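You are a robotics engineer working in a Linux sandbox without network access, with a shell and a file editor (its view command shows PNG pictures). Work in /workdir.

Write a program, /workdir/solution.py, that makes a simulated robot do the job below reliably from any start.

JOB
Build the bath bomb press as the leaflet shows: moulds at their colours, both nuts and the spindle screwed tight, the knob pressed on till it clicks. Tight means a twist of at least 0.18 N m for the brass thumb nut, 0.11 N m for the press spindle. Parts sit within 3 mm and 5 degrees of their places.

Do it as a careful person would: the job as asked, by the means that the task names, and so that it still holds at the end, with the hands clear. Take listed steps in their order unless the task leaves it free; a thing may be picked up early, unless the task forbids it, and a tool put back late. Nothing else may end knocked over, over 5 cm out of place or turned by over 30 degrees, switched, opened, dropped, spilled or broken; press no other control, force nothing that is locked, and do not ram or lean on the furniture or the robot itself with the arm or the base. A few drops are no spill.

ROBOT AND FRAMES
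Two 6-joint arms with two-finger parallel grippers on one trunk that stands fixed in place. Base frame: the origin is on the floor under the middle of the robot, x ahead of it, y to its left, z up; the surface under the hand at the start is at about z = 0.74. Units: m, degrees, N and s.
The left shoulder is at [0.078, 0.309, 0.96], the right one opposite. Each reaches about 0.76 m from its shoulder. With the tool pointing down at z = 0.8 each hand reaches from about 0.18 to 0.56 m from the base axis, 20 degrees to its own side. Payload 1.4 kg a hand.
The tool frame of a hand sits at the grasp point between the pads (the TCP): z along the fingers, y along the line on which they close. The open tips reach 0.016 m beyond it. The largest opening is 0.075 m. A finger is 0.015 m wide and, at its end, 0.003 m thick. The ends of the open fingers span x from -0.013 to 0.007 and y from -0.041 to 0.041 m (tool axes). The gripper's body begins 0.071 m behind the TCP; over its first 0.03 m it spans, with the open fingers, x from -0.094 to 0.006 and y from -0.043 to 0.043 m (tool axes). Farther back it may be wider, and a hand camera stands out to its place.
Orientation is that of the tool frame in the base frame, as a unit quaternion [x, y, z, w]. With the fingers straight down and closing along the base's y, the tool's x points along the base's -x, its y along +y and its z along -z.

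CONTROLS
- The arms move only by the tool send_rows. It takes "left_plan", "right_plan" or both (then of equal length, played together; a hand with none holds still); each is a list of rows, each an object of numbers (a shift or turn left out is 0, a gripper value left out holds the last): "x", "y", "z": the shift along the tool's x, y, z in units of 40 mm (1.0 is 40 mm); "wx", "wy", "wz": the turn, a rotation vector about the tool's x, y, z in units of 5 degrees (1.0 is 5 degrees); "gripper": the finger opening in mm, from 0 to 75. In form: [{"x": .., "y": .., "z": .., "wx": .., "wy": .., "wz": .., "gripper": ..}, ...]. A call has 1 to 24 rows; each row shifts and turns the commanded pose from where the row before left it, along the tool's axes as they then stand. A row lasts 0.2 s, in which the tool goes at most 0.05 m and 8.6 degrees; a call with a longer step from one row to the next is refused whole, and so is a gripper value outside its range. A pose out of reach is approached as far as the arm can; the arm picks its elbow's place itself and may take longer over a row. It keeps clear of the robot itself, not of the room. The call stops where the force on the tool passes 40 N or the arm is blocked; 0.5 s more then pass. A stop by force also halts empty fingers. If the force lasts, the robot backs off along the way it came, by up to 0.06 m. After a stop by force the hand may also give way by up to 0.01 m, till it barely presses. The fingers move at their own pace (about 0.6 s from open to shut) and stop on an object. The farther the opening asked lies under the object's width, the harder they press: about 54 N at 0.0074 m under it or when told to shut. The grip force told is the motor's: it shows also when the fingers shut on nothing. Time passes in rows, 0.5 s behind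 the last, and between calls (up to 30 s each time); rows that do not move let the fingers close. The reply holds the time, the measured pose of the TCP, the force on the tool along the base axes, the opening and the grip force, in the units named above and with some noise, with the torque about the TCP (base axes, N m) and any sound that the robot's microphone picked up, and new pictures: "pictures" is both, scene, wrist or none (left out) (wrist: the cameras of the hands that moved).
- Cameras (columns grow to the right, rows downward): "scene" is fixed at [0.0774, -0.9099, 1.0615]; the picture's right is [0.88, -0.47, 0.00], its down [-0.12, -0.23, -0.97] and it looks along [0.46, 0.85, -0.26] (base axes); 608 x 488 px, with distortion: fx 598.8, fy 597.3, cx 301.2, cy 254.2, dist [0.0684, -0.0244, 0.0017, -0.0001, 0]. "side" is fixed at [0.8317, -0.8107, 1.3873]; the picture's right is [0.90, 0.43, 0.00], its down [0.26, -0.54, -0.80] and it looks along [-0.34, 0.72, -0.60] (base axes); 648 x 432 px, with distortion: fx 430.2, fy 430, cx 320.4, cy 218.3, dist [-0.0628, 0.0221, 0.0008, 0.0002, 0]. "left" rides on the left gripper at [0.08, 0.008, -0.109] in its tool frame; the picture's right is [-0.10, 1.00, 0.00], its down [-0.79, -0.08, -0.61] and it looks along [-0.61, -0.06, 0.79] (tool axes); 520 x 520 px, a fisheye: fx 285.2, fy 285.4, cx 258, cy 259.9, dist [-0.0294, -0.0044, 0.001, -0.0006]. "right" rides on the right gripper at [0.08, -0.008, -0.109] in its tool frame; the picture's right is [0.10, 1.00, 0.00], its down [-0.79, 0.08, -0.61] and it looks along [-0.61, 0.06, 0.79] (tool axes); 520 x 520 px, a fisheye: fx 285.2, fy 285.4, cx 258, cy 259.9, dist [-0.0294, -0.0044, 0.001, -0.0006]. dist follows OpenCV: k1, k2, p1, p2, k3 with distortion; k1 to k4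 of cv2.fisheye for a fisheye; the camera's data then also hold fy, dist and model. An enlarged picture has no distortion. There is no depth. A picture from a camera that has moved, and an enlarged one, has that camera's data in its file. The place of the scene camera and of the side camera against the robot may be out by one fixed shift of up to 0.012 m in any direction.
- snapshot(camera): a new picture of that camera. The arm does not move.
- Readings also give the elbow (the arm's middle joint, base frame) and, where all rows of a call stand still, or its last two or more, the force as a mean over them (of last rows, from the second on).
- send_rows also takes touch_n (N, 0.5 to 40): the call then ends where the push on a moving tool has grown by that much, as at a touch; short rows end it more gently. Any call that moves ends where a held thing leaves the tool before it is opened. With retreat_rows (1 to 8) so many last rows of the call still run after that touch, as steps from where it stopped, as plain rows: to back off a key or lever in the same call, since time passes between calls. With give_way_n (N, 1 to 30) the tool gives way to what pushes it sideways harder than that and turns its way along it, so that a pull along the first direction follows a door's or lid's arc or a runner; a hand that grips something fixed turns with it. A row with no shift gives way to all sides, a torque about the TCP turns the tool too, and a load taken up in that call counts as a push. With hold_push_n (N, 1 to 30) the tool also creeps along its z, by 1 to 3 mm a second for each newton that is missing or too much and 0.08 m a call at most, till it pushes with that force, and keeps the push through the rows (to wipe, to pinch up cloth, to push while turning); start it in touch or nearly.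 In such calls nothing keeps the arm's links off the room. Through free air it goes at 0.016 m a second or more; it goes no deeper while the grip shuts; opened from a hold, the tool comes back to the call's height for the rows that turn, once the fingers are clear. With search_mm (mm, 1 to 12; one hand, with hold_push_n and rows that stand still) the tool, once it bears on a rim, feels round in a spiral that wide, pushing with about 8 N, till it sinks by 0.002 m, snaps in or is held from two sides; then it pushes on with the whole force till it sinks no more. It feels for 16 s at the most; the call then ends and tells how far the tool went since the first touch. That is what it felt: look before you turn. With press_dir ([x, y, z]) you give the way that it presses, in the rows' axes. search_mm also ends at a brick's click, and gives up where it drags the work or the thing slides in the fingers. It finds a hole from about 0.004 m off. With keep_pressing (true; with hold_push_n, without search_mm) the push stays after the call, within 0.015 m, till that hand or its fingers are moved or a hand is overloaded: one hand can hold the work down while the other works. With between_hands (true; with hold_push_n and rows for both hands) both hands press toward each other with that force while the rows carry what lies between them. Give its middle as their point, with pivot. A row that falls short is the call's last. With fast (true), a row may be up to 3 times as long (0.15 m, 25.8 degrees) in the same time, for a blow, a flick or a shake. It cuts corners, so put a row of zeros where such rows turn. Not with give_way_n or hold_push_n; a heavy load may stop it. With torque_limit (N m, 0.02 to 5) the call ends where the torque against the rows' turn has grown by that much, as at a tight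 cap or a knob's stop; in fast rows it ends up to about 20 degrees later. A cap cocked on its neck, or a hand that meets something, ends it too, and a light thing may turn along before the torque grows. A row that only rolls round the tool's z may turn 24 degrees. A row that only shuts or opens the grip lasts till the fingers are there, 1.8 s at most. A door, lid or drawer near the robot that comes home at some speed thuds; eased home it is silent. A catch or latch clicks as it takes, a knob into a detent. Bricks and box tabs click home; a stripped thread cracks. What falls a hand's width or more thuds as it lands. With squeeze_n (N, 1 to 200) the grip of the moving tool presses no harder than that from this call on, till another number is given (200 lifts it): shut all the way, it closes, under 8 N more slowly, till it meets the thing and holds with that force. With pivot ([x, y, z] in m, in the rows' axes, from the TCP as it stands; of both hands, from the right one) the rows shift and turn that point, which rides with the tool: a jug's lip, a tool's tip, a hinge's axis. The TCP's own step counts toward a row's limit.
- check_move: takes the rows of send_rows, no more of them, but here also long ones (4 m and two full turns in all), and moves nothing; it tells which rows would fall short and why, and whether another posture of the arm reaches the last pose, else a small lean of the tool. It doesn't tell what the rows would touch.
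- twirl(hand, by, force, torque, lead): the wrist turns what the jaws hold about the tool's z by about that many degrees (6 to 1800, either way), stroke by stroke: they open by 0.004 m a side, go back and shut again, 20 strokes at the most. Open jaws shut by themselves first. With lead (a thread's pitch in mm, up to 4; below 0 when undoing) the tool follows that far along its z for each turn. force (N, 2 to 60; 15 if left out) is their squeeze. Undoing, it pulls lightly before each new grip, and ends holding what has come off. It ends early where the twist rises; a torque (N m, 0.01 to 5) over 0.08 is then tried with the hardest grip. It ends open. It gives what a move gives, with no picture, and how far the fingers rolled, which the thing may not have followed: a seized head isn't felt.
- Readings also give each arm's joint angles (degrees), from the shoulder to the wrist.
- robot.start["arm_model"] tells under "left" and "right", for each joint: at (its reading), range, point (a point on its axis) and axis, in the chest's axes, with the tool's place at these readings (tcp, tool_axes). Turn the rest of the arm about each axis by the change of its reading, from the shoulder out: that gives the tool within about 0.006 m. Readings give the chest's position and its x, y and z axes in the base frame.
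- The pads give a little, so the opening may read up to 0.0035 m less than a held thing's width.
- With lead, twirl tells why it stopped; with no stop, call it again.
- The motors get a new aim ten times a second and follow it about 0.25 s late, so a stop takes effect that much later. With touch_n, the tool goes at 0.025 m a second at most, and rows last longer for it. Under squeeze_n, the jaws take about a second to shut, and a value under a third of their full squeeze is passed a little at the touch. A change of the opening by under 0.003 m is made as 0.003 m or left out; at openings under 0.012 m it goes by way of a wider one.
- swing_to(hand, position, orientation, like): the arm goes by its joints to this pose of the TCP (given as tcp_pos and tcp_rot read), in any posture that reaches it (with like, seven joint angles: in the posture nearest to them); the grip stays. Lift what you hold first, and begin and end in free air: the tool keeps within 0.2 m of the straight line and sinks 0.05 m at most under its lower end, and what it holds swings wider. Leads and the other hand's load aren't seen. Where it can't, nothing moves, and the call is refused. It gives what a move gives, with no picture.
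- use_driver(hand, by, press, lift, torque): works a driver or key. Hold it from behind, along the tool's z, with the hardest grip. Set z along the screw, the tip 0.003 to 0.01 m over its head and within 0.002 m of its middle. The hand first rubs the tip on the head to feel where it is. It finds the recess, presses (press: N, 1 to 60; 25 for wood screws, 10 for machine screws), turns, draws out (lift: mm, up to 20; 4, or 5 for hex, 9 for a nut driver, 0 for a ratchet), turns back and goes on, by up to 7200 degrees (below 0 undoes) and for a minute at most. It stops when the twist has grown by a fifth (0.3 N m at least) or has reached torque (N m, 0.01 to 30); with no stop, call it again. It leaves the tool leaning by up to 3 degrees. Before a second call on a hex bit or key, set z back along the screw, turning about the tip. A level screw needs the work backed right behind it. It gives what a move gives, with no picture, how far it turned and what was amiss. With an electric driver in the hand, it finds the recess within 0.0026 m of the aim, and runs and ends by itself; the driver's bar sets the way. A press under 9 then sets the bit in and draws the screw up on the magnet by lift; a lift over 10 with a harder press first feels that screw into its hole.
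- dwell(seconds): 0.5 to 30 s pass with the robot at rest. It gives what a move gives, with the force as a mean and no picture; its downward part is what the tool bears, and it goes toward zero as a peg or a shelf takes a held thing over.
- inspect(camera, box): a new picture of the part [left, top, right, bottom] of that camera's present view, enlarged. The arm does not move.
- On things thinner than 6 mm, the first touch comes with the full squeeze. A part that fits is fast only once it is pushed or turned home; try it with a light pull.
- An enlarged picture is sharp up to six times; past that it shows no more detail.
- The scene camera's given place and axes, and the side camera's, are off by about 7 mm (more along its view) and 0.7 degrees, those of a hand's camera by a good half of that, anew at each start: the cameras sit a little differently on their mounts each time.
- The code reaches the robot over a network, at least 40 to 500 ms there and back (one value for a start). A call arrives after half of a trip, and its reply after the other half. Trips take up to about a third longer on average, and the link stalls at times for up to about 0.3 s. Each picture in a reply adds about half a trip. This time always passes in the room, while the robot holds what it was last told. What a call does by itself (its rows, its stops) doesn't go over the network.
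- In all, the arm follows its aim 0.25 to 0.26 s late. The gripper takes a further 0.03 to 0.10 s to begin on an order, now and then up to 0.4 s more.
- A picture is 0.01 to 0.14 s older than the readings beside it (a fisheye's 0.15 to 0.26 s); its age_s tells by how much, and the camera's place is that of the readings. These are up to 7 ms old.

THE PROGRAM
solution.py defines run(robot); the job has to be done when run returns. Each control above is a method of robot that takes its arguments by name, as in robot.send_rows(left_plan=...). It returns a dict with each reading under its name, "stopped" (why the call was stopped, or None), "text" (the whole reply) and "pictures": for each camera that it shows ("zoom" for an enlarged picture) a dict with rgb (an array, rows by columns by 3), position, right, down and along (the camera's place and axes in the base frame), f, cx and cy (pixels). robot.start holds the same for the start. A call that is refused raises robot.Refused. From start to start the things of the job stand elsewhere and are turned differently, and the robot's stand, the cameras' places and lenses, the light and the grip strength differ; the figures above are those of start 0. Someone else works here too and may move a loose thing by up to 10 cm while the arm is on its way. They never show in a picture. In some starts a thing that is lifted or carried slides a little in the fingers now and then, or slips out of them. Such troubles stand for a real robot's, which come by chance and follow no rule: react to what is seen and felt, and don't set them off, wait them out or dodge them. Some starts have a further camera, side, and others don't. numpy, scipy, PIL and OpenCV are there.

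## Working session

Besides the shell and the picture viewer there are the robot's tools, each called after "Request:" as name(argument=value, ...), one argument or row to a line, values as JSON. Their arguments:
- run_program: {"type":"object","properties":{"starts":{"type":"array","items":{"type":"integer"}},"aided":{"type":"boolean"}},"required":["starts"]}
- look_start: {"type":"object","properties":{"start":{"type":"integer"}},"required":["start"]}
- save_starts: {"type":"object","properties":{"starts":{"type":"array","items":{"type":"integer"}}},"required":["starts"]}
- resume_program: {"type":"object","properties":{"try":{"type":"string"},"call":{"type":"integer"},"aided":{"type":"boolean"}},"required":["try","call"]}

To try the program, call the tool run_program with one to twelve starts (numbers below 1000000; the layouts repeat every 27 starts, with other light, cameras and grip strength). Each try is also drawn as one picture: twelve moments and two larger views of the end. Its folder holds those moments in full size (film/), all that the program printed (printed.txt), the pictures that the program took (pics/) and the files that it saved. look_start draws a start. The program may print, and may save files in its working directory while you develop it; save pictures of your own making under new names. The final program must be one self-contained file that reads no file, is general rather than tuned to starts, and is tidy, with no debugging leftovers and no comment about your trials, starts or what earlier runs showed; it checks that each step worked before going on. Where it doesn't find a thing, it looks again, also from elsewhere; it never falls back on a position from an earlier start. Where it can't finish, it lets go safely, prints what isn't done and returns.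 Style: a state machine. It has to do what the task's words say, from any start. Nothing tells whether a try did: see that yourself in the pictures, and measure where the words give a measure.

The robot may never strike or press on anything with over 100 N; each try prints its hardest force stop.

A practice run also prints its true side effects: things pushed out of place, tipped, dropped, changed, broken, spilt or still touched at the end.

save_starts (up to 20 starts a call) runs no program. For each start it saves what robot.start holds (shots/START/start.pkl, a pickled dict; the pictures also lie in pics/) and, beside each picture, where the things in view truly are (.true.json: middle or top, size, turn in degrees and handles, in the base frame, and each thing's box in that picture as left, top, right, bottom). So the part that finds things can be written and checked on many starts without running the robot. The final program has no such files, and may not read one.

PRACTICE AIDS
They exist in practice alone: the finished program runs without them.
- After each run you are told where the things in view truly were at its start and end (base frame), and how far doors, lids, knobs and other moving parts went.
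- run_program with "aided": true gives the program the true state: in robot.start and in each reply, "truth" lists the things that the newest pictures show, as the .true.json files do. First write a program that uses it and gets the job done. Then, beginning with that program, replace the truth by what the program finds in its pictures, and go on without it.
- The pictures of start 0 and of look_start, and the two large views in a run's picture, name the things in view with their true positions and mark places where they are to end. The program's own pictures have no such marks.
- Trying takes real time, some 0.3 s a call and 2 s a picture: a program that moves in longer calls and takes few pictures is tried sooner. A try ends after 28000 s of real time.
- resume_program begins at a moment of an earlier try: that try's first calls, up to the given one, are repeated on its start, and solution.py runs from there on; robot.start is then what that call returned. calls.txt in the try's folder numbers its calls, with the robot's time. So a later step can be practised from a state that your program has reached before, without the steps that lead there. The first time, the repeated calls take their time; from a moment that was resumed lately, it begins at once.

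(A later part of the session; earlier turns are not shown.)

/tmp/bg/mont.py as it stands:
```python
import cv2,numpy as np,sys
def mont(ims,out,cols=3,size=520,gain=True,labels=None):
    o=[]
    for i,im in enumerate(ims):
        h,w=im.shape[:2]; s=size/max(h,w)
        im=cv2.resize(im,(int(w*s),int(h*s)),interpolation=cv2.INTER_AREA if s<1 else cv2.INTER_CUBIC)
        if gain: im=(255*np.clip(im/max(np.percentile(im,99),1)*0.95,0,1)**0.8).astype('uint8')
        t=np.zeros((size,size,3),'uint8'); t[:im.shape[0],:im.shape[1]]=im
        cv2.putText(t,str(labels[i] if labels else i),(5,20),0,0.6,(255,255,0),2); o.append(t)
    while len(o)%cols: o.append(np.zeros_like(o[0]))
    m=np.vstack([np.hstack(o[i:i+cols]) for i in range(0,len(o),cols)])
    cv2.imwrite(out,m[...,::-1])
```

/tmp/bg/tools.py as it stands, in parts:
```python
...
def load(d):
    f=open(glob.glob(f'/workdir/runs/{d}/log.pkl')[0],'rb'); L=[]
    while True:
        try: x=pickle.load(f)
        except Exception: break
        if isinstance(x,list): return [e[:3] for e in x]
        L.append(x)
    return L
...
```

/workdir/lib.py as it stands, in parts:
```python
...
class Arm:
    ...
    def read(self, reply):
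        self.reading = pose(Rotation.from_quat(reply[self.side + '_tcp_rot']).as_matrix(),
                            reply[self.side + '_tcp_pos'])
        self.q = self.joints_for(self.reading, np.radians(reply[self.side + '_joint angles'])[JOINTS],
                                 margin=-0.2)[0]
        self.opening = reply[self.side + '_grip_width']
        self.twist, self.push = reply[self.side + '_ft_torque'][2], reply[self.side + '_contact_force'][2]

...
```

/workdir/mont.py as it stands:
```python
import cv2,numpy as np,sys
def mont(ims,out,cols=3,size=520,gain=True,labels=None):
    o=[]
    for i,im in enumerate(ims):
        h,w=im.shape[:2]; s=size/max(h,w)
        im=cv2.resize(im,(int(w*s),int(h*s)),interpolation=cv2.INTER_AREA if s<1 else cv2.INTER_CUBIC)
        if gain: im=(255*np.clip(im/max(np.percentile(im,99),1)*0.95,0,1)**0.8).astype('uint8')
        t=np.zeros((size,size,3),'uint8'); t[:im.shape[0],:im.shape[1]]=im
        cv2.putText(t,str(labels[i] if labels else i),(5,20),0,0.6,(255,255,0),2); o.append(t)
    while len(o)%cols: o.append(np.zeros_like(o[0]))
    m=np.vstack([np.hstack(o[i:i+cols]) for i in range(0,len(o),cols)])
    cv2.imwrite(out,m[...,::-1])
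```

View /workdir/v/a.png

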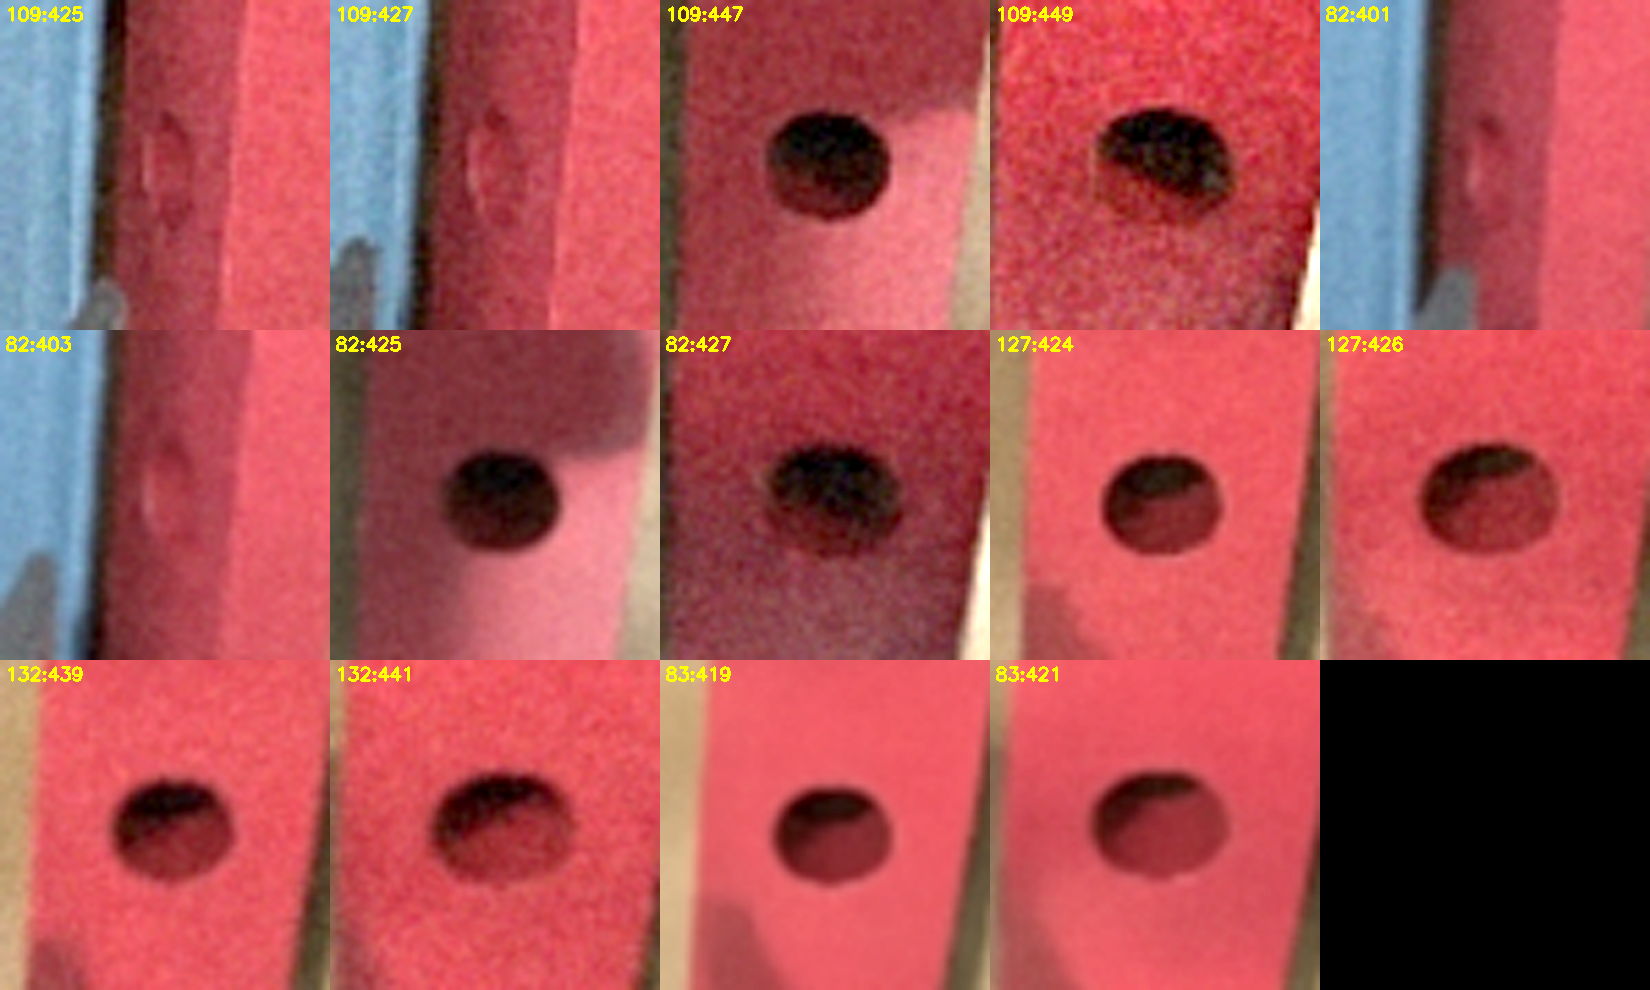

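```bash
cd /workdir && cat > t67.py <<'E'
from tools import *; from lib import *; import re
for run in '020_start36','022_start51','028_start83','028_start95','029_start117','029_start127','029_start132','029_start109':
    T=open(f'runs/{run}/notes.txt').read().split('\n'); f=open(f'runs/{run}/log.pkl','rb'); L=[]
    try:
        while 1:
            n,k,r=pickle.load(f); r.pop('pictures',None); L.append((n,k,r))
    except EOFError: pass
    R=np.eye(3); out=[]
    for i,l in enumerate(T):
        if 'took bar' in l:
            n=int(l.split()[0]); side='left' if 'left_plan' in L[n][1] else 'right'; m=n+1
            while not(L[m][0]=='send_rows' and L[m][2][side+'_grip_width']>L[n][2][side+'_grip_width']+0.006): m+=1
            rot=lambda j:Rotation.from_quat(L[j][2][side+'_tcp_rot']).as_matrix()
            R=rot(m)@rot(n).T@R; out.append((n,m))
    print(run,out,'x->',R@X,'y->',R@Y,'z->',R@Z)
E
timeout 500 ./py t67.py
```

```text
020_start36 [(429, 436), (445, 470), (496, 524), (534, 557), (576, 602), (616, 647), (658, 689), (698, 729), (739, 770), (779, 797)] x-> [-0.98  0.21 -0.02] y-> [ 0.01 -0.05 -1.  ] z-> [-0.21 -0.98  0.05]
022_start51 [(421, 429), (438, 459)] x-> [-0.88  0.07 -0.46] y-> [-0.04 -1.   -0.07] z-> [-0.47 -0.04  0.88]
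028_start83 [(405, 413), (422, 440)] x-> [-0.94  0.08 -0.33] y-> [-0.09 -1.    0.01] z-> [-0.33  0.04  0.94]
028_start95 [(432, 441), (450, 470)] x-> [-0.84  0.04 -0.54] y-> [ 0.04 -0.99 -0.14] z-> [-0.54 -0.15  0.83]
029_start117 [(496, 505), (515, 533)] x-> [ 0.96  0.   -0.27] y-> [0.   1.   0.01] z-> [ 0.27 -0.01  0.96]
029_start127 [(410, 418), (427, 449)] x-> [-0.97  0.01 -0.23] y-> [-0.01 -1.   -0.  ] z-> [-0.23 -0.    0.97]
029_start132 [(424, 433), (442, 460)] x-> [-0.93  0.07 -0.35] y-> [-0.04 -1.   -0.07] z-> [-0.36 -0.05  0.93]
029_start109 [(432, 441), (450, 467)] x-> [-0.32  0.07 -0.95] y-> [ 0.05 -0.99 -0.09] z-> [-0.95 -0.08  0.31]
```

```bash
cd /workdir && ls && cat build.sh && wc -l src/* && cat ed.py
```

```text
bak
build.sh
cal0.pkl
cal13.pkl
calib.py
cl.py
dims.py
e1.py
e6.py
e7.py
e8.py
ed.py
exp_head.py
f1.out
fake.py
fing.py
hooks.txt
kin.py
lib.py
mont.py
old
ov.py
pics
py
rp.py
runs
shapes0.py
shots
solution.py
src
start0
t10.py
t11.py
t12.py
t13.py
t14.py
t15.py
t16.py
t17.py
t18.py
t19.py
t2.py
t20.py
t21.py
t22.py
t23.py
t24.py
t25.py
t26.py
t27.py
t28.py
t29.py
t3.py
t30.py
t30a.out
t30b.out
t31.py
t32.py
t33.py
t34.py
t35.py
t36.py
t37.py
t38.py
t39.py
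t4.py
t40.py
t41.py
t42.py
t43.py
t44.py
t45.py
t46.py
t47.py
t48.py
t49.py
t5.py
t50.py
t51.py
t52.py
t53.py
t54.py
t55.py
t56.py
t57.py
t58.py
t59.py
t6.py
t60.py
t61.py
t62.py
t63.py
t64.py
t65.py
t66.py
t67.py
t7.py
t8.py
t9.py
tools.py
truth.py
v
vis.py
#!/bin/bash
# usage: build.sh [STOP_AT] [RESUME]
cd /workdir; cat src/p0_head.py src/p1_geo.py src/p2_view.py src/p2_shape.py src/p2_parts.py src/p3_arm.py src/p4_world.py src/p[5-9]*.py src/dev.py > lib.py
echo "STOP_AT, RESUME = '$1', '$2'" >> lib.py
    90 src/dev.py
    21 src/p0_head.py
    74 src/p1_geo.py
   208 src/p2_parts.py
   131 src/p2_shape.py
   122 src/p2_view.py
   155 src/p3_arm.py
   427 src/p4_world.py
   329 src/p5_plan.py
   157 src/p6_rig.py
   631 src/p7_job.py
    11 src/p8_run.py
  2356 total
def sub(f,a,b,n=1):
    f='/workdir/src/'+f if '/' not in f else f
    s=open(f).read(); assert a in s,(f,a); open(f,'w').write(s.replace(a,b) if n==0 else s.replace(a,b,n))
def cut(f,a,b,new):
    f='/workdir/src/'+f if '/' not in f else f
    s=open(f).read(); i=s.index(a); j=s.index(b,i) if b else len(s); open(f,'w').write(s[:i]+new+s[j:])
```

```bash
cd /workdir && cat src/p7_job.py
```

```text
# ---------------------------------------------------------------- the job

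WORK_PLACE = np.array([0.30, 0.0, TABLE + 19 * MM])
# Where the hands look from and where they rest: x, y, z, heading and tilt.
LOOKOUTS = {'left': [(0.36, 0.22, 0.96, -40, 15), (0.42, 0.12, 0.95, -30, 15), (0.44, 0.08, 0.94, -75, 8),
                     (0.48, 0.19, 0.94, 0, 15), (0.49, 0.33, 0.94, 0, 15), (0.49, 0.31, 0.93, 45, 12)],
            'right': [(0.42, -0.13, 0.95, 10, 15), (0.44, -0.22, 0.94, 60, 5), (0.48, -0.34, 0.94, 0, 15),
                      (0.46, -0.50, 0.94, -10, 15), (0.49, -0.46, 0.93, -50, 12), (0.55, -0.46, 0.93, 0, 25)]}
REST = {'left': (0.29, 0.42, 0.97, 0, 0), 'right': (0.29, -0.42, 0.97, 0, 0)}
PATIENCE = 10
STROKES = 16  # more than any of the threads takes
CLICKS = ('snap', 'click')


def lookout(x, y, z, heading, tilt):
    return pose(aimed(heading * DEG, tilt * DEG), (x, y, z))


def over_table(place):
    return np.append(place[:2, 3], WORK_PLACE[2])


@dataclass(eq=False)
class Step:
    """A part to fit, in millimetres: its seat on the base and the heights at which its foot meets a rim.

    It has so much play at the last rim, is centred on the part of another step, and is lowered
    to so far short of its seat. part is set once the step is done.
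    """
    name: str
    tray: str = 'cream tray'
    y: float = 0.0
    z: float = 0.0
    rims: tuple = ()
    play: float = 1.0
    on: 'Step' = None
    short: float = 0.0
    torque: float = 0.0
    part: Body = None
    rounds: int = 0
    troubles: int = 0

    def fastens(self):
        return self.torque > 0 or self.name == 'knob'


def leaflet():
    lowers = [Step(colour + ' lower mould', 'black tray', y, -5, (0,), 1.3) for colour, y in POCKETS.items()]
    sleeves = [Step('sleeve', 'black tray', lower.y, 0, (25,), 2, lower) for lower in lowers]
    uppers = [Step(colour + ' upper mould', 'black tray', sleeve.y, 26.2, (52,), 2, sleeve)
              for colour, sleeve in zip(POCKETS, sleeves)]
    tubes = [Step('tube', y=y, rims=(120, 97)) for y in (-POST, POST)]
    plate, bar = Step('plate', 'blue tray', z=63, rims=(120, 97), short=5), Step('bar', 'blue tray', z=96.2, rims=(120,))
    nuts = [Step('nut', y=y, z=110.2, rims=(120,), short=6, torque=0.18) for y in (-POST, POST)]
    spindle = Step('spindle', z=75.2, rims=(110.2,), play=1.5, on=bar, short=7, torque=0.11)
    knob = Step('knob', z=126.2, rims=(136.2,), play=1.5, on=spindle)
    return [Step('base', 'blue tray'), *lowers, *sleeves, *uppers, *tubes, plate, bar, *nuts, spindle, knob]


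class Job(Rig):
    """The state machine: each state is a method that returns the next one, or raises Trouble."""

    def __init__(self, robot):
        super().__init__(robot)
        self.steps = leaflet()
        self.base = self.world.add('base', shift(WORK_PLACE + (0.17, -0.08, 0)), np.zeros((6, 6)))
        self.world.things.remove(self.base)
        self.step, self.arm = self.steps[0], self.right
        self.part = self.hold = self.spin = None
        self.direct, self.eyes, self.idle = False, [], []
        self.last_seen, self.unfound = {}, set()

    # ---- finding the things

    def missing(self):
        names = [step.name for step in self.steps]
        for thing in self.world.things:
            if thing.name in names:
                names.remove(thing.name)
        return names

    def known(self, name):
        return [thing for thing in self.world.things if thing.name == name]

    def guesses(self, name):
        """Poses in which a missing part may well be."""
        places = [self.last_seen[name]] if name in self.last_seen else []
        if name == 'spindle':
            places += [tray.pose() @ shift(SPINDLE_STAND * MM) for tray in self.known('cream tray')]
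        if name == self.step.name:
            places += [self.seat(height) for height in {self.step.z, self.step.z + self.step.short, *self.step.rims}]
        return places

    def lose(self, body):
        note('  lost', body.name, body.pose()[:3, 3] / MM)  # dev
        self.last_seen[body.name] = body.pose()
        self.unfound.discard(body.name)
        if body is self.base:
            self.world.things.remove(body)
            self.steps[0].part = None
        else:
            self.world.refuted += [] if body.confirmed else [(body.name, body.pose())]
            self.world.forget(body)
            self.part = None

    def park(self, arm):
        if norm((arm.pose() - lookout(*REST[arm.side]))[:3, 3]) > 30 * MM:
            self.travel(arm, lookout(*REST[arm.side]))

    def survey(self):
        """Looks over the table with both hands and finds the kit."""
        views = []
        for places in zip(*(LOOKOUTS[arm.side] for arm in self.arms)):
            self.glide({arm: [drawn_in(arm, lookout(*place), arm.q)] for arm, place in zip(self.arms, places)}, 42 * MM)
            for arm in self.right, self.left:
                views.append(self.look(arm))
                if not self.known('base'):
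                    self.world.locate(self.base, views[-1])
        trays = list(dict.fromkeys(step.tray for step in self.steps))
        self.world.find([name for name in self.missing() if name not in ('base', 'spindle')] + trays, views)
        self.world.find(['spindle'], views, self.guesses('spindle'))
        note('missing', self.missing())  # dev
        return self.choose

    def scan(self, name, spot):
        """Looks for a thing from two sides of a spot; gives it, if it is found."""
        arm, views, count = self.nearest(spot), [], len(self.world.things)
        self.park(self.other(arm))
        for tool in itertools.islice(vantages(self.world, arm, spot, 0.17 + 0.7 * SHAPES[name].radius), 2):
            self.travel(arm, tool, None if arm.held else 75 * MM)
            views.append(self.look(arm))
            views[-1].focus = spot
            if not self.known('base'):
                self.world.locate(self.base, views[-1])
        if name != 'base':
            self.world.find([name], views, self.guesses(name), upset=True)
        return self.world.things[-1] if len(self.world.things) > count else None

    def search(self):
        """Looks for a missing thing at one spot after another, outward from where it should be.

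        What it sees off to the side of a spot, it looks at again squarely.
        """
        name = next(name for name in self.missing() if name not in self.unfound)
        tray = next(step.tray for step in self.steps if step.name == name)
        likely = [self.last_seen.get(name), *(each.pose() for each in self.known(tray)), self.base.pose()]
        first = over_table(next(place for place in likely if place is not None))
        spots = grid((0.29, 0.47, 0.65), np.arange(-0.66, 0.43, 0.18), [WORK_PLACE[2]])
        self.watched = {}
        for spot in [first, *sorted(spots, key=lambda spot: norm(spot - first))]:
            found = self.scan(name, spot)
            if found not in (None, self.base) and norm(over_table(found.pose()) - spot) > 80 * MM:
                self.world.forget(found)
                found = self.scan(name, over_table(found.pose()))
            if found:
                return self.choose
        self.unfound.add(name)
        return self.choose

    # ---- deciding what to do

    def choose(self):
        """Turns to the first step that is not done, and to the part for it."""
        if set(self.missing()) - self.unfound:
            return self.search
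        if self.arm.held:
            return self.set_down
        self.step = step = next((step for step in self.steps if not step.part and not skipped(step)), None)
        if step is None or step.name == STOP_AT:
            return self.finish
        parts = [part for part in self.known(step.name) if all(part is not other.part for other in self.steps)]
        if not parts:
            step.troubles += PATIENCE // 3
            self.unfound.discard(step.name)
            raise Trouble(f'no {step.name} is in sight')
        if step.name == 'base':
            return self.check_base
        self.part = min(parts, key=lambda part: norm((part.pose() - self.seat())[:3, 3]))
        if step.fastens() and self.sits(step.rims[0] - step.z + 2, 12):
            self.world.hand_over(self.part, self.base)
            self.arm = self.nearest(self.seat()[:3, 3])
            return self.regrip
        return self.tick_off if self.sits() else self.plan

    def seat(self, height=None):
        """Where the step's part is to sit, or to hover with its foot at a height over the base."""
        step = self.step
        place = np.array([0, step.y, step.z if height is None else height]) * MM
        if step.on:
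            below = step.on.part.local
            place[:2] = (below[:3, 3] + below[:3, 2] * (step.rims[0] * MM - below[2, 3]) / below[2, 2])[:2]
        return self.base.pose() @ shift(place)

    def sits(self, above=2.7, degrees=4.5):
        """Whether the part is upright on its seat, or at most so many millimetres above it."""
        shape = self.part.shape
        place = max((inverse(self.seat()) @ self.part.pose() @ flip for flip in flips_of(shape)), key=lambda place: place[2, 2])
        ends = np.outer((1, -1), shape.span * Y)
        offs = (carry(place, ends * np.sign(place[1, 1])) - ends) / MM
        note('  sits', *offs[:2 - shape.round], round(np.degrees(np.arccos(min(place[2, 2], 1))), 1))  # dev
        return (norm(offs[:, :2]).max() < 7 and -9 < offs[:, 2].min() and offs[:, 2].max() < above
                and place[2, 2] > np.cos(degrees * DEG))

    def planner(self):
        step = self.step
        return Planner(self.world, self.part, self.seat(step.z + step.short), (step.rims[0] - step.z + 15) * MM)

    def plan(self):
        """Settles how to take the part; after trouble it comes at it from another side."""
        wishes = {'roll': wrap(1.3 * self.step.troubles, 3.5), 'insist': 0.6} if self.step.troubles else {}
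        try:
            pick, self.direct = self.planner().plan(**wishes)
        except Trouble:
            self.lose(self.part)
            raise
        self.step.rounds += 1
        if self.step.rounds > 2 * PATIENCE:
            return self.finish
        self.world.reframe(self.part, pick.flip)
        self.arm, self.hold = pick.arm, replace(pick.hold, tool=pick.spin @ pick.hold.tool)
        note('  plan', pick.arm.side, self.direct, round(pick.worth, 2), round(pick.hold.cost, 2), pick.hold.tool[2, :3], self.part.pose()[:3, 3] / MM, self.part.pose()[:3, 2])  # dev
        return self.grasp

    def tick_off(self):
        """Counts the step as done; that the part sits level on its seat tells where exactly it is."""
        step, part = self.step, self.part
        self.world.hand_over(part, self.base)
        level = max((part.local @ flip for flip in flips_of(part.shape)), key=lambda place: place[2, 2])
        self.world.reframe(part, inverse(part.local) @ level)
        seat = inverse(self.base.pose()) @ self.seat() @ yawed(bearing(part.local[:, 0]))
        doubt = spread((0.6 * step.play, 0.6 * step.play, 1.5 if step.fastens() else 0.4), (0.4, 0.4, 90))
        self.world.learn(part, self.base, seat, np.diag(doubt ** -2))
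        note('  ticked', part.local[:3, 3] / MM)  # dev
        step.part, self.part = part, None
        return self.choose

    # ---- the base

    def check_base(self):
        place = self.base.pose()
        near = norm((place[:3, 3] - WORK_PLACE)[:2]) < 25 * MM and abs(place[1, 0]) < np.sin(8 * DEG)
        note('  base', place[:3, 3] / MM, bearing(place[:, 0]) / DEG)  # dev
        if near or self.step.rounds > 3 or any(step.part for step in self.steps if step.name == 'plate'):
            self.step.part = self.base
            return self.choose
        return self.grasp_base

    def base_goal(self):
        return shift(WORK_PLACE) @ yawed(np.pi * (self.base.pose()[1, 1] < 0))

    def post_hold(self, arm):
        """How a hand should hold the post on its side, in the base's frame."""
        side, goal = np.sign(arm.points[0, 1]), self.base_goal()
        post, room, choices = pose(goal[:3, :3]) @ shift(side * POST * MM * Y), Room(self.world, *self.arms), []
        for tilt, heading in itertools.product(range(0, 41, 10), range(-90, 31, 15)):
            hold = Hold(post @ yawed(side * heading * DEG) @ gripping(84, 6, tilt), 28 * MM)
            worths = [best_turn(room, arm, place, hold, 45 * MM, [pose()])[0] for place in (self.base.pose(), goal)]
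            choices.append((min(worths) - 0.02 * tilt - 0.004 * abs(heading), hold.tool))
        note('  post', arm.side, round(max(choices, key=FIRST)[0], 2))  # dev
        return max(choices, key=FIRST)[1]

    def grasp_base(self):
        """Each hand takes one post."""
        self.watched, self.part = {self.base: NUDGE}, self.base
        holds = {arm: self.post_hold(arm) for arm in self.arms}
        for arm in sorted(self.arms, key=lambda arm: norm((arm.pose() - self.base.pose() @ holds[arm])[:3, 3])):
            self.travel(arm, backed(self.base.pose() @ holds[arm], APPROACH + 10 * MM), 40 * MM)
            self.look(arm)
            if not self.base.seen():
                raise Trouble('the base is not where it was')
        for _ in range(2):
            self.glide({arm: self.line(arm, self.base.pose() @ holds[arm]) for arm in self.arms}, 12 * MM)
            for arm in self.arms:
                self.look(arm)
        self.grip(self.arms, 0)
        if any(abs(arm.opening - 12 * MM) > 5 * MM for arm in self.arms):
            raise Trouble('the fingers missed a post')
        return self.move_base

    def move_base(self):
        """Both hands lift the base and set it down where both can work on it, or wherever one of them loses it."""
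        start, goal, lift = self.base.pose(), self.base_goal(), shift(35 * MM * Z)
        holds = {arm: inverse(start) @ arm.pose() for arm in self.arms}
        self.step.rounds += 1
        try:
            for place in start, shift((start - goal)[1, 3] * Y) @ goal, goal:
                self.glide({arm: self.line(arm, lift @ place @ holds[arm]) for arm in self.arms}, 15 * MM, free=False)
        except Trouble:
            arm = max(self.arms, key=lambda arm: arm.opening)
            place = arm.pose() @ inverse(holds[arm])
            goal = shift(over_table(place)) @ yawed(bearing(place[:, 0]))
        self.base.local = goal
        self.world.loosen(self.base, spread((5, 5, 0.3), (0.1, 0.1, 2)))
        with contextlib.suppress(Trouble):
            ways = {arm: [arm.goal] if arm.empty() else self.line(arm, goal @ holds[arm]) for arm in self.arms}
            self.glide(ways, 15 * MM, free=False)
        self.grip(self.arms, 40 * MM)
        self.glide({arm: self.line(arm, backed(arm.pose(), 70 * MM)) for arm in self.arms}, 18 * MM)
        self.eyes = self.arms
        if not self.watch():
            raise Trouble('the base is not where it was put')
        self.part = None
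        return self.choose

    # ---- taking a part
< truncated lines 308-325 >
...ev
            stalled, short = max(short - 0.8 * MM, 1.3 * MM) < -miss[2], -miss[2]
            if (abs(miss[:3]) < np.array([3.5, 3.5, 5] if stalled else [1.7, 1.7, 1.3]) * (1 + 0.1 * attempt) * MM).all():
                break
            if not attempt and self.elbow_room() < min(room - 0.5, 0.6):
                note('  replan', round(room, 2), round(self.elbow_room(), 2))  # dev
                return self.plan
            self.watched = {part: NUDGE}
            lined_up = attempt > 3 or attempt and (miss[2] > -6 * MM or abs(miss[1]) < 2.2 * MM and miss[2] > -35 * MM)
            self.slide(arm, backed(tool, 0 if lined_up else 28 * MM))
        return self.lift

    def lift(self):
        arm, part = self.arm, self.part
        try:
            self.take(arm, part, self.hold.width)
        except Trouble:
            self.lose(part)
            raise
        self.watched = {}
        self.rise(arm, Room(self.world, *self.arms).headway(part.pose(), part.shape))
        self.look(arm)
        note('  in hand', to_twist(part.local @ self.hold.tool) / spread(1, 1))  # dev
        return self.bring if self.direct and not self.belied(part) else self.set_down

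    def belied(self, body):
        """Whether the last picture should have shown a thing well, and did not."""
        return body.fit is not None and len(body.fit.pixels) > 40 and body.fit.merit() < 0.35

    def watch(self):
        """Looks with the hands that are near; gives whether any of them saw the part."""
        sightings = []
        for arm in self.eyes:
            self.look(arm)
            sightings.append(self.part.seen())
        return any(sightings)

    def in_hand(self):
        return Hold(inverse(self.part.local), self.arm.opening)

    def set_down(self):
        """Puts the part on a free spot, from where it is easier to fit."""
        arm, part = self.arm, self.part
        _, place, rest = self.planner().staging([Pick(0, arm, self.in_hand())])
        note('  stage', place[:3, 3] / MM, place[:3, 2], rest[:3, 2])  # dev
        self.watched, self.eyes = {}, [arm]
        self.park(self.other(arm))
        self.travel(arm, shift(25 * MM * Z) @ place @ inverse(part.local))
        self.look(arm)
        self.slide(arm, shift(6 * MM * Z) @ place @ inverse(part.local))
        self.slide(arm, shift(-1.5 * MM * Z) @ place @ inverse(part.local), 3 * MM, free=False)
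        if not part.shape.round:
            self.go_slack(arm)
        note('  set down', to_twist(inverse(place) @ part.pose()) / spread(1, 1))  # dev
        self.let_go(arm, None)
        part.local = shift((part.local - place)[:3, 3] * (1, 1, 0)) @ rest
        self.world.loosen(part, spread((2, 2, 1), 2))
        self.watched = {part: NUDGE}
        if not self.watch():
            self.lose(part)
        return self.choose

    # ---- fitting it

    def tool(self, height, aside=np.zeros(6)):
        """The tool's pose with the held part over its seat, its foot at a height over the base."""
        return self.seat(height) @ from_twist(aside) @ self.spin @ inverse(self.part.local)

    def off(self, height):
        """The held part's twist from that place."""
        return to_twist(inverse(self.seat(height)) @ self.part.pose() @ inverse(self.spin))

    def bring(self):
        """Holds the part over its seat; the other hand looks at the far end of a long one."""
        arm, part, step, planner = self.arm, self.part, self.step, self.planner()
        wishes = {'roll': -100 * DEG, 'insist': 2} if step.torque and part.local[2, 2] < -0.99 else {}
        _, self.spin = best_turn(planner.room, arm, planner.seat, self.in_hand(), planner.rise,
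                                 turns_of(part.shape, planner.seat), least=-0.6, **wishes)
        if self.spin is None:
            raise Trouble(f'the {part.name} sits badly in the fingers')
        self.watched = {self.base: NUDGE}
        self.travel(arm, self.tool(step.rims[0] + 15))
        self.look(arm)
        if self.belied(self.base):
            self.lose(self.base)
            raise Trouble('the base is not where it was')
        if not part.shape.round:
            helper = self.other(arm)
            end = min(carry(part.pose(), np.outer((1, -1), part.shape.span * Y)), key=lambda end: norm(end - helper.points[0]))
            for tool in itertools.islice(vantages(self.world, helper, end, 0.17), 1):
                with contextlib.suppress(Trouble):
                    self.travel(helper, tool)
                self.look(helper)
                self.eyes = [arm, helper]
        return self.enter

    def align(self, height, play, aside):
        """Nudges the hovering part till its holes or its foot lie true over the seat."""
        reach = self.part.shape.span
        for attempt in range(5):
            miss = self.off(height) - aside
            note('    align', miss / spread(1, 1))  # dev
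            if norm([abs(miss[0]) + reach * abs(miss[5]), miss[1]]) < play * MM and abs(miss[2]) < 2.5 * MM:
                break
            kept = miss * (0, 0, 0, 1, reach == 0, reach == 0) * (attempt > 0 and norm(miss[3:5]) < 1 * DEG)
            self.slide(self.arm, self.tool(height, aside + kept), 6 * MM)

    def past(self, rim):
        """Whether both ends of the part have gone below a rim."""
        step, shape, off = self.step, self.part.shape, self.off(rim)
        return off[2] + shape.span * abs(off[3]) < -min(0.4 * (rim - step.z - step.short), 2.4 if shape.round else 4) * MM

    def swivel(self, height):
        """Swings a slab's higher end from side to side, so that its hole drops over the post."""
        lower_end = -self.part.shape.span * np.sign(self.off(height)[3])
        swings = [angle * DEG * np.array([lower_end, 0, 0, 0, 0, 1]) for angle in (1.5, -1.5, 0)]
        way = [self.joints(self.arm, self.tool(height, swing), self.arm.q) for swing in swings]
        self.glide({self.arm: way}, 3 * MM, free=False)

    def enter(self):
        """Passes each rim; where the part lands on one, it tries again a little to the side."""
        arm, part, step = self.arm, self.part, self.step
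        for rim in step.rims:
            play, depth = step.play if rim == step.rims[-1] else 2.5, max(rim - (6 if part.shape.round else 12), step.z - 1)
            for attempt in range(8):
                aside = 0.8 * play * MM * max(attempt - 1, 0) ** 0.5 * np.append(turn(2.4 * attempt * Z)[0], np.zeros(3))
                self.align(rim + 4, 1.6, aside)
                self.watch()
                self.align(rim + 4, max(play / 2, 0.8), aside)
                aside[3:] = self.off(rim)[3:] * (1, 1, part.shape.round)
                self.slide(arm, self.tool(depth, aside), 3 * MM, free=False)
                self.watch()
                note('  entered', self.off(rim) / spread(1, 1))  # dev
                if not part.shape.round and not self.past(rim):
                    self.swivel(depth)
                    self.watch()
                    note('  swivelled', self.off(rim) / spread(1, 1))  # dev
                if self.past(rim):
                    break
                self.slide(arm, self.tool(rim + 4))
            else:
                raise Trouble(f'the {part.name} does not go in')
        return self.press if step.name == 'knob' else self.lower

    def lower(self):
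        arm, step = self.arm, self.step
        for push in 1, 6:
            self.slide(arm, self.tool(step.z + step.short - push), 8 * MM, free=False)
            self.watch()
            note('  seated', self.off(step.z) / spread(1, 1))  # dev
            left = self.off(step.z + step.short)[2]
            if left < 3 * MM:
                break
        if left > 8 * MM:
            raise Trouble(f'the {step.name} sticks')
        if not step.torque:
            return self.release
        if self.part.local[2, 2] < -0.99:
            self.idle = []
            return self.screw
        self.let_go(arm, self.base)
        return self.regrip

    def release(self):
        self.watched = {self.base: NUDGE, self.part: SETTLE}
        self.let_go(self.arm, self.base)
        if not (self.watch() and self.sits()):
            raise Trouble(f'the {self.part.name} does not sit in its place')
        return self.tick_off

    # ---- fastening it

    def arc(self, push=0.0):
        """The joints for a clockwise stroke round the part, held from above and pushed down by so many millimetres."""
        arm, way = self.arm, []
        place = self.seat(max((inverse(self.base.pose()) @ self.part.pose())[2, 3] / MM, self.step.z))
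        for share in np.linspace(0, 1, 27):
            turned = shift(-push * (1 + share) * MM * Z) @ place @ yawed(outward(arm, place) + (130 - 260 * share) * DEG)
            way.append(arm.solve(turned @ holds_of(self.step.name)[0].tool))
        way = [q for q in way if q is not None and abs(arm.roll(q)) < 103 * DEG]
        if not way:
            raise Trouble(f'the {self.step.name} is out of reach')
        return way

    def regrip(self):
        """Sets the open fingers, from straight above, round a part that stands on its thread or stub."""
        arm, self.hold = self.arm, holds_of(self.step.name)[0]
        self.watched, self.eyes, self.idle = {self.base: NUDGE, self.part: SETTLE}, [arm], []
        self.park(self.other(arm))
        for distance in 30, 0:
            way = self.arc()
            tool = backed(arm.pose(way[0 if self.step.torque else len(way) // 2]), distance * MM)
            if distance:
                self.travel(arm, tool, self.hold.opening())
            else:
                self.slide(arm, tool)
            if not self.watch():
                raise Trouble(f'the {self.step.name} is not where it was')
        return self.screw if self.step.torque else self.press

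    def screw(self):
        """One stroke, with a grip so light that it slips before the thread can strip."""
        arm = self.arm
        self.disown(arm, self.base)
        way = [q for q in self.arc(1) if arm.roll(q) > arm.roll(arm.q) + 3 * DEG] or [arm.q]
        stopped = self.glide({arm: way}, 130 * MM, 0, free=False, squeeze_n=12, fast=True, torque_limit=0.15)
        note('   turned', stopped, arm.twist, arm.opening, round(arm.roll(arm.q) / DEG), self.part.local[2, 3] / MM - self.step.z)  # dev
        if abs(arm.opening - self.hold.width) > 6 * MM:
            raise Trouble(f'the fingers missed the {self.step.name}')
        if stopped or arm.twist > 0.14:
            return self.tighten
        self.idle.append(arm.twist)
        if len(self.idle) > STROKES and self.sits() and self.step.troubles < PATIENCE:
            return self.reseat
        self.part.local = shift(-0.8 * MM * Z) @ self.part.local
        self.world.loosen(self.part, spread((0.1, 0.1, 0.4), 0.1))
        return self.rewind

    def reseat(self):
        """A part that is right down and still turns freely has missed its thread: it is lifted and set on anew."""
        self.step.troubles += 2
        self.direct, self.eyes = True, [self.arm]
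        return self.lift

    def rewind(self):
        arm = self.arm
        if len(self.idle) > STROKES + 6:
            raise Trouble(f'the {self.step.name} does not come tight')
        way = [q for q in self.arc()[::-1] if arm.roll(q) < arm.roll(arm.q) - 3 * DEG] or [arm.q]
        self.glide({arm: way}, 130 * MM, self.hold.opening(), fast=True)
        self.look(arm)
        return self.screw

    def tighten(self):
        """Turns on by degrees with the full grip, till the twist is well over the one asked and the joints' own."""
        arm, twists = self.arm, [0.0]
        self.grip([arm], 0)
        start, own = arm.pose(), max(np.median(self.idle or [0]), 0.03)
        for angle in range(1, 60):
            q = arm.solve(start @ yawed(angle * DEG), arm.q)
            if q is None or angle > 12 and max(twists[-6:]) < own + 0.07:
                break
            self.glide({arm: [q]}, 10 * MM, free=False)
            twists.append(arm.twist)
            note('   twist', angle, arm.twist, round(arm.roll(arm.q) / DEG, 1))  # dev
            if np.mean(twists[-2:]) > self.step.torque + own + max(0.13 - 0.0015 * angle, 0.07):
                self.ease_off(arm)
                return self.release
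        self.ease_off(arm)
        self.idle.append(own)
        return self.rewind

    def press(self):
        """Pushes the knob down, harder and harder, till it is heard to snap on."""
        arm, self.heard = self.arm, ''
        self.disown(arm, self.base)
        self.grip([arm], 0)
        start = arm.pose()
        for depth in np.arange(7, 64, 7) * MM:
            self.slide(arm, shift(-depth * Z) @ start, 4 * MM, free=False)
            note('   pressed', depth, arm.push, self.heard)  # dev
            if arm.push > 29 or any(sound in self.heard for sound in CLICKS):
                break
        self.ease_off(arm)
        if not any(sound in self.heard for sound in CLICKS):
            raise Trouble('the knob has not clicked')
        return self.release

    # ---- when things go wrong

    def recover(self):
        """Gets the hands into free air, and sees whether the part is still where it is thought to be."""
        self.step.troubles += 1
        if self.step.troubles > PATIENCE + 2 * bool(self.arm.held):
            return self.finish
        if self.arm.empty():
            self.disown(self.arm, None)
        for arm in self.other(self.arm), self.arm:
            if arm.held:
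                self.park(self.other(arm))
                self.rise(arm, Room(self.world, *self.arms).headway(arm.held.pose(), arm.held.shape) + 10 * MM)
            elif arm.pose()[2, 3] < 0.93:
                self.grip([arm], np.clip(arm.opening + 12 * MM, 40 * MM, 75 * MM))
                self.rise(arm, 45 * MM)
        if self.part in self.world.things:
            self.watched = dict.fromkeys([self.base, *self.known(self.step.tray)], NUDGE)
            self.watched.setdefault(self.part, SETTLE)
            self.eyes = self.arms if self.part is self.base else [self.arm]
            if not self.watch() and not self.arm.held:
                self.lose(self.part)
        return self.choose

    def finish(self):
        """Lowers and lets go what is still held, clears the hands and tells what is left to do."""
        arm = self.arm
        if arm.held:
            with contextlib.suppress(Trouble):
                height = carry(arm.held.pose(), arm.held.shape.cloud)[:, 2].min() - TABLE
                self.glide({arm: self.line(arm, shift(-height * Z) @ arm.pose())}, 5 * MM, free=False, touch_n=8)
        for arm in self.arms:
            with contextlib.suppress(Trouble):
                if arm.held or self.step and arm.pose()[2, 3] < 0.93:
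                    self.let_go(arm, None)
            with contextlib.suppress(Trouble):
                self.park(arm)
        undone = [step.name for step in self.steps if not step.part]
        print('Not done: ' + ', '.join(undone) if undone else 'The press is built.')
```

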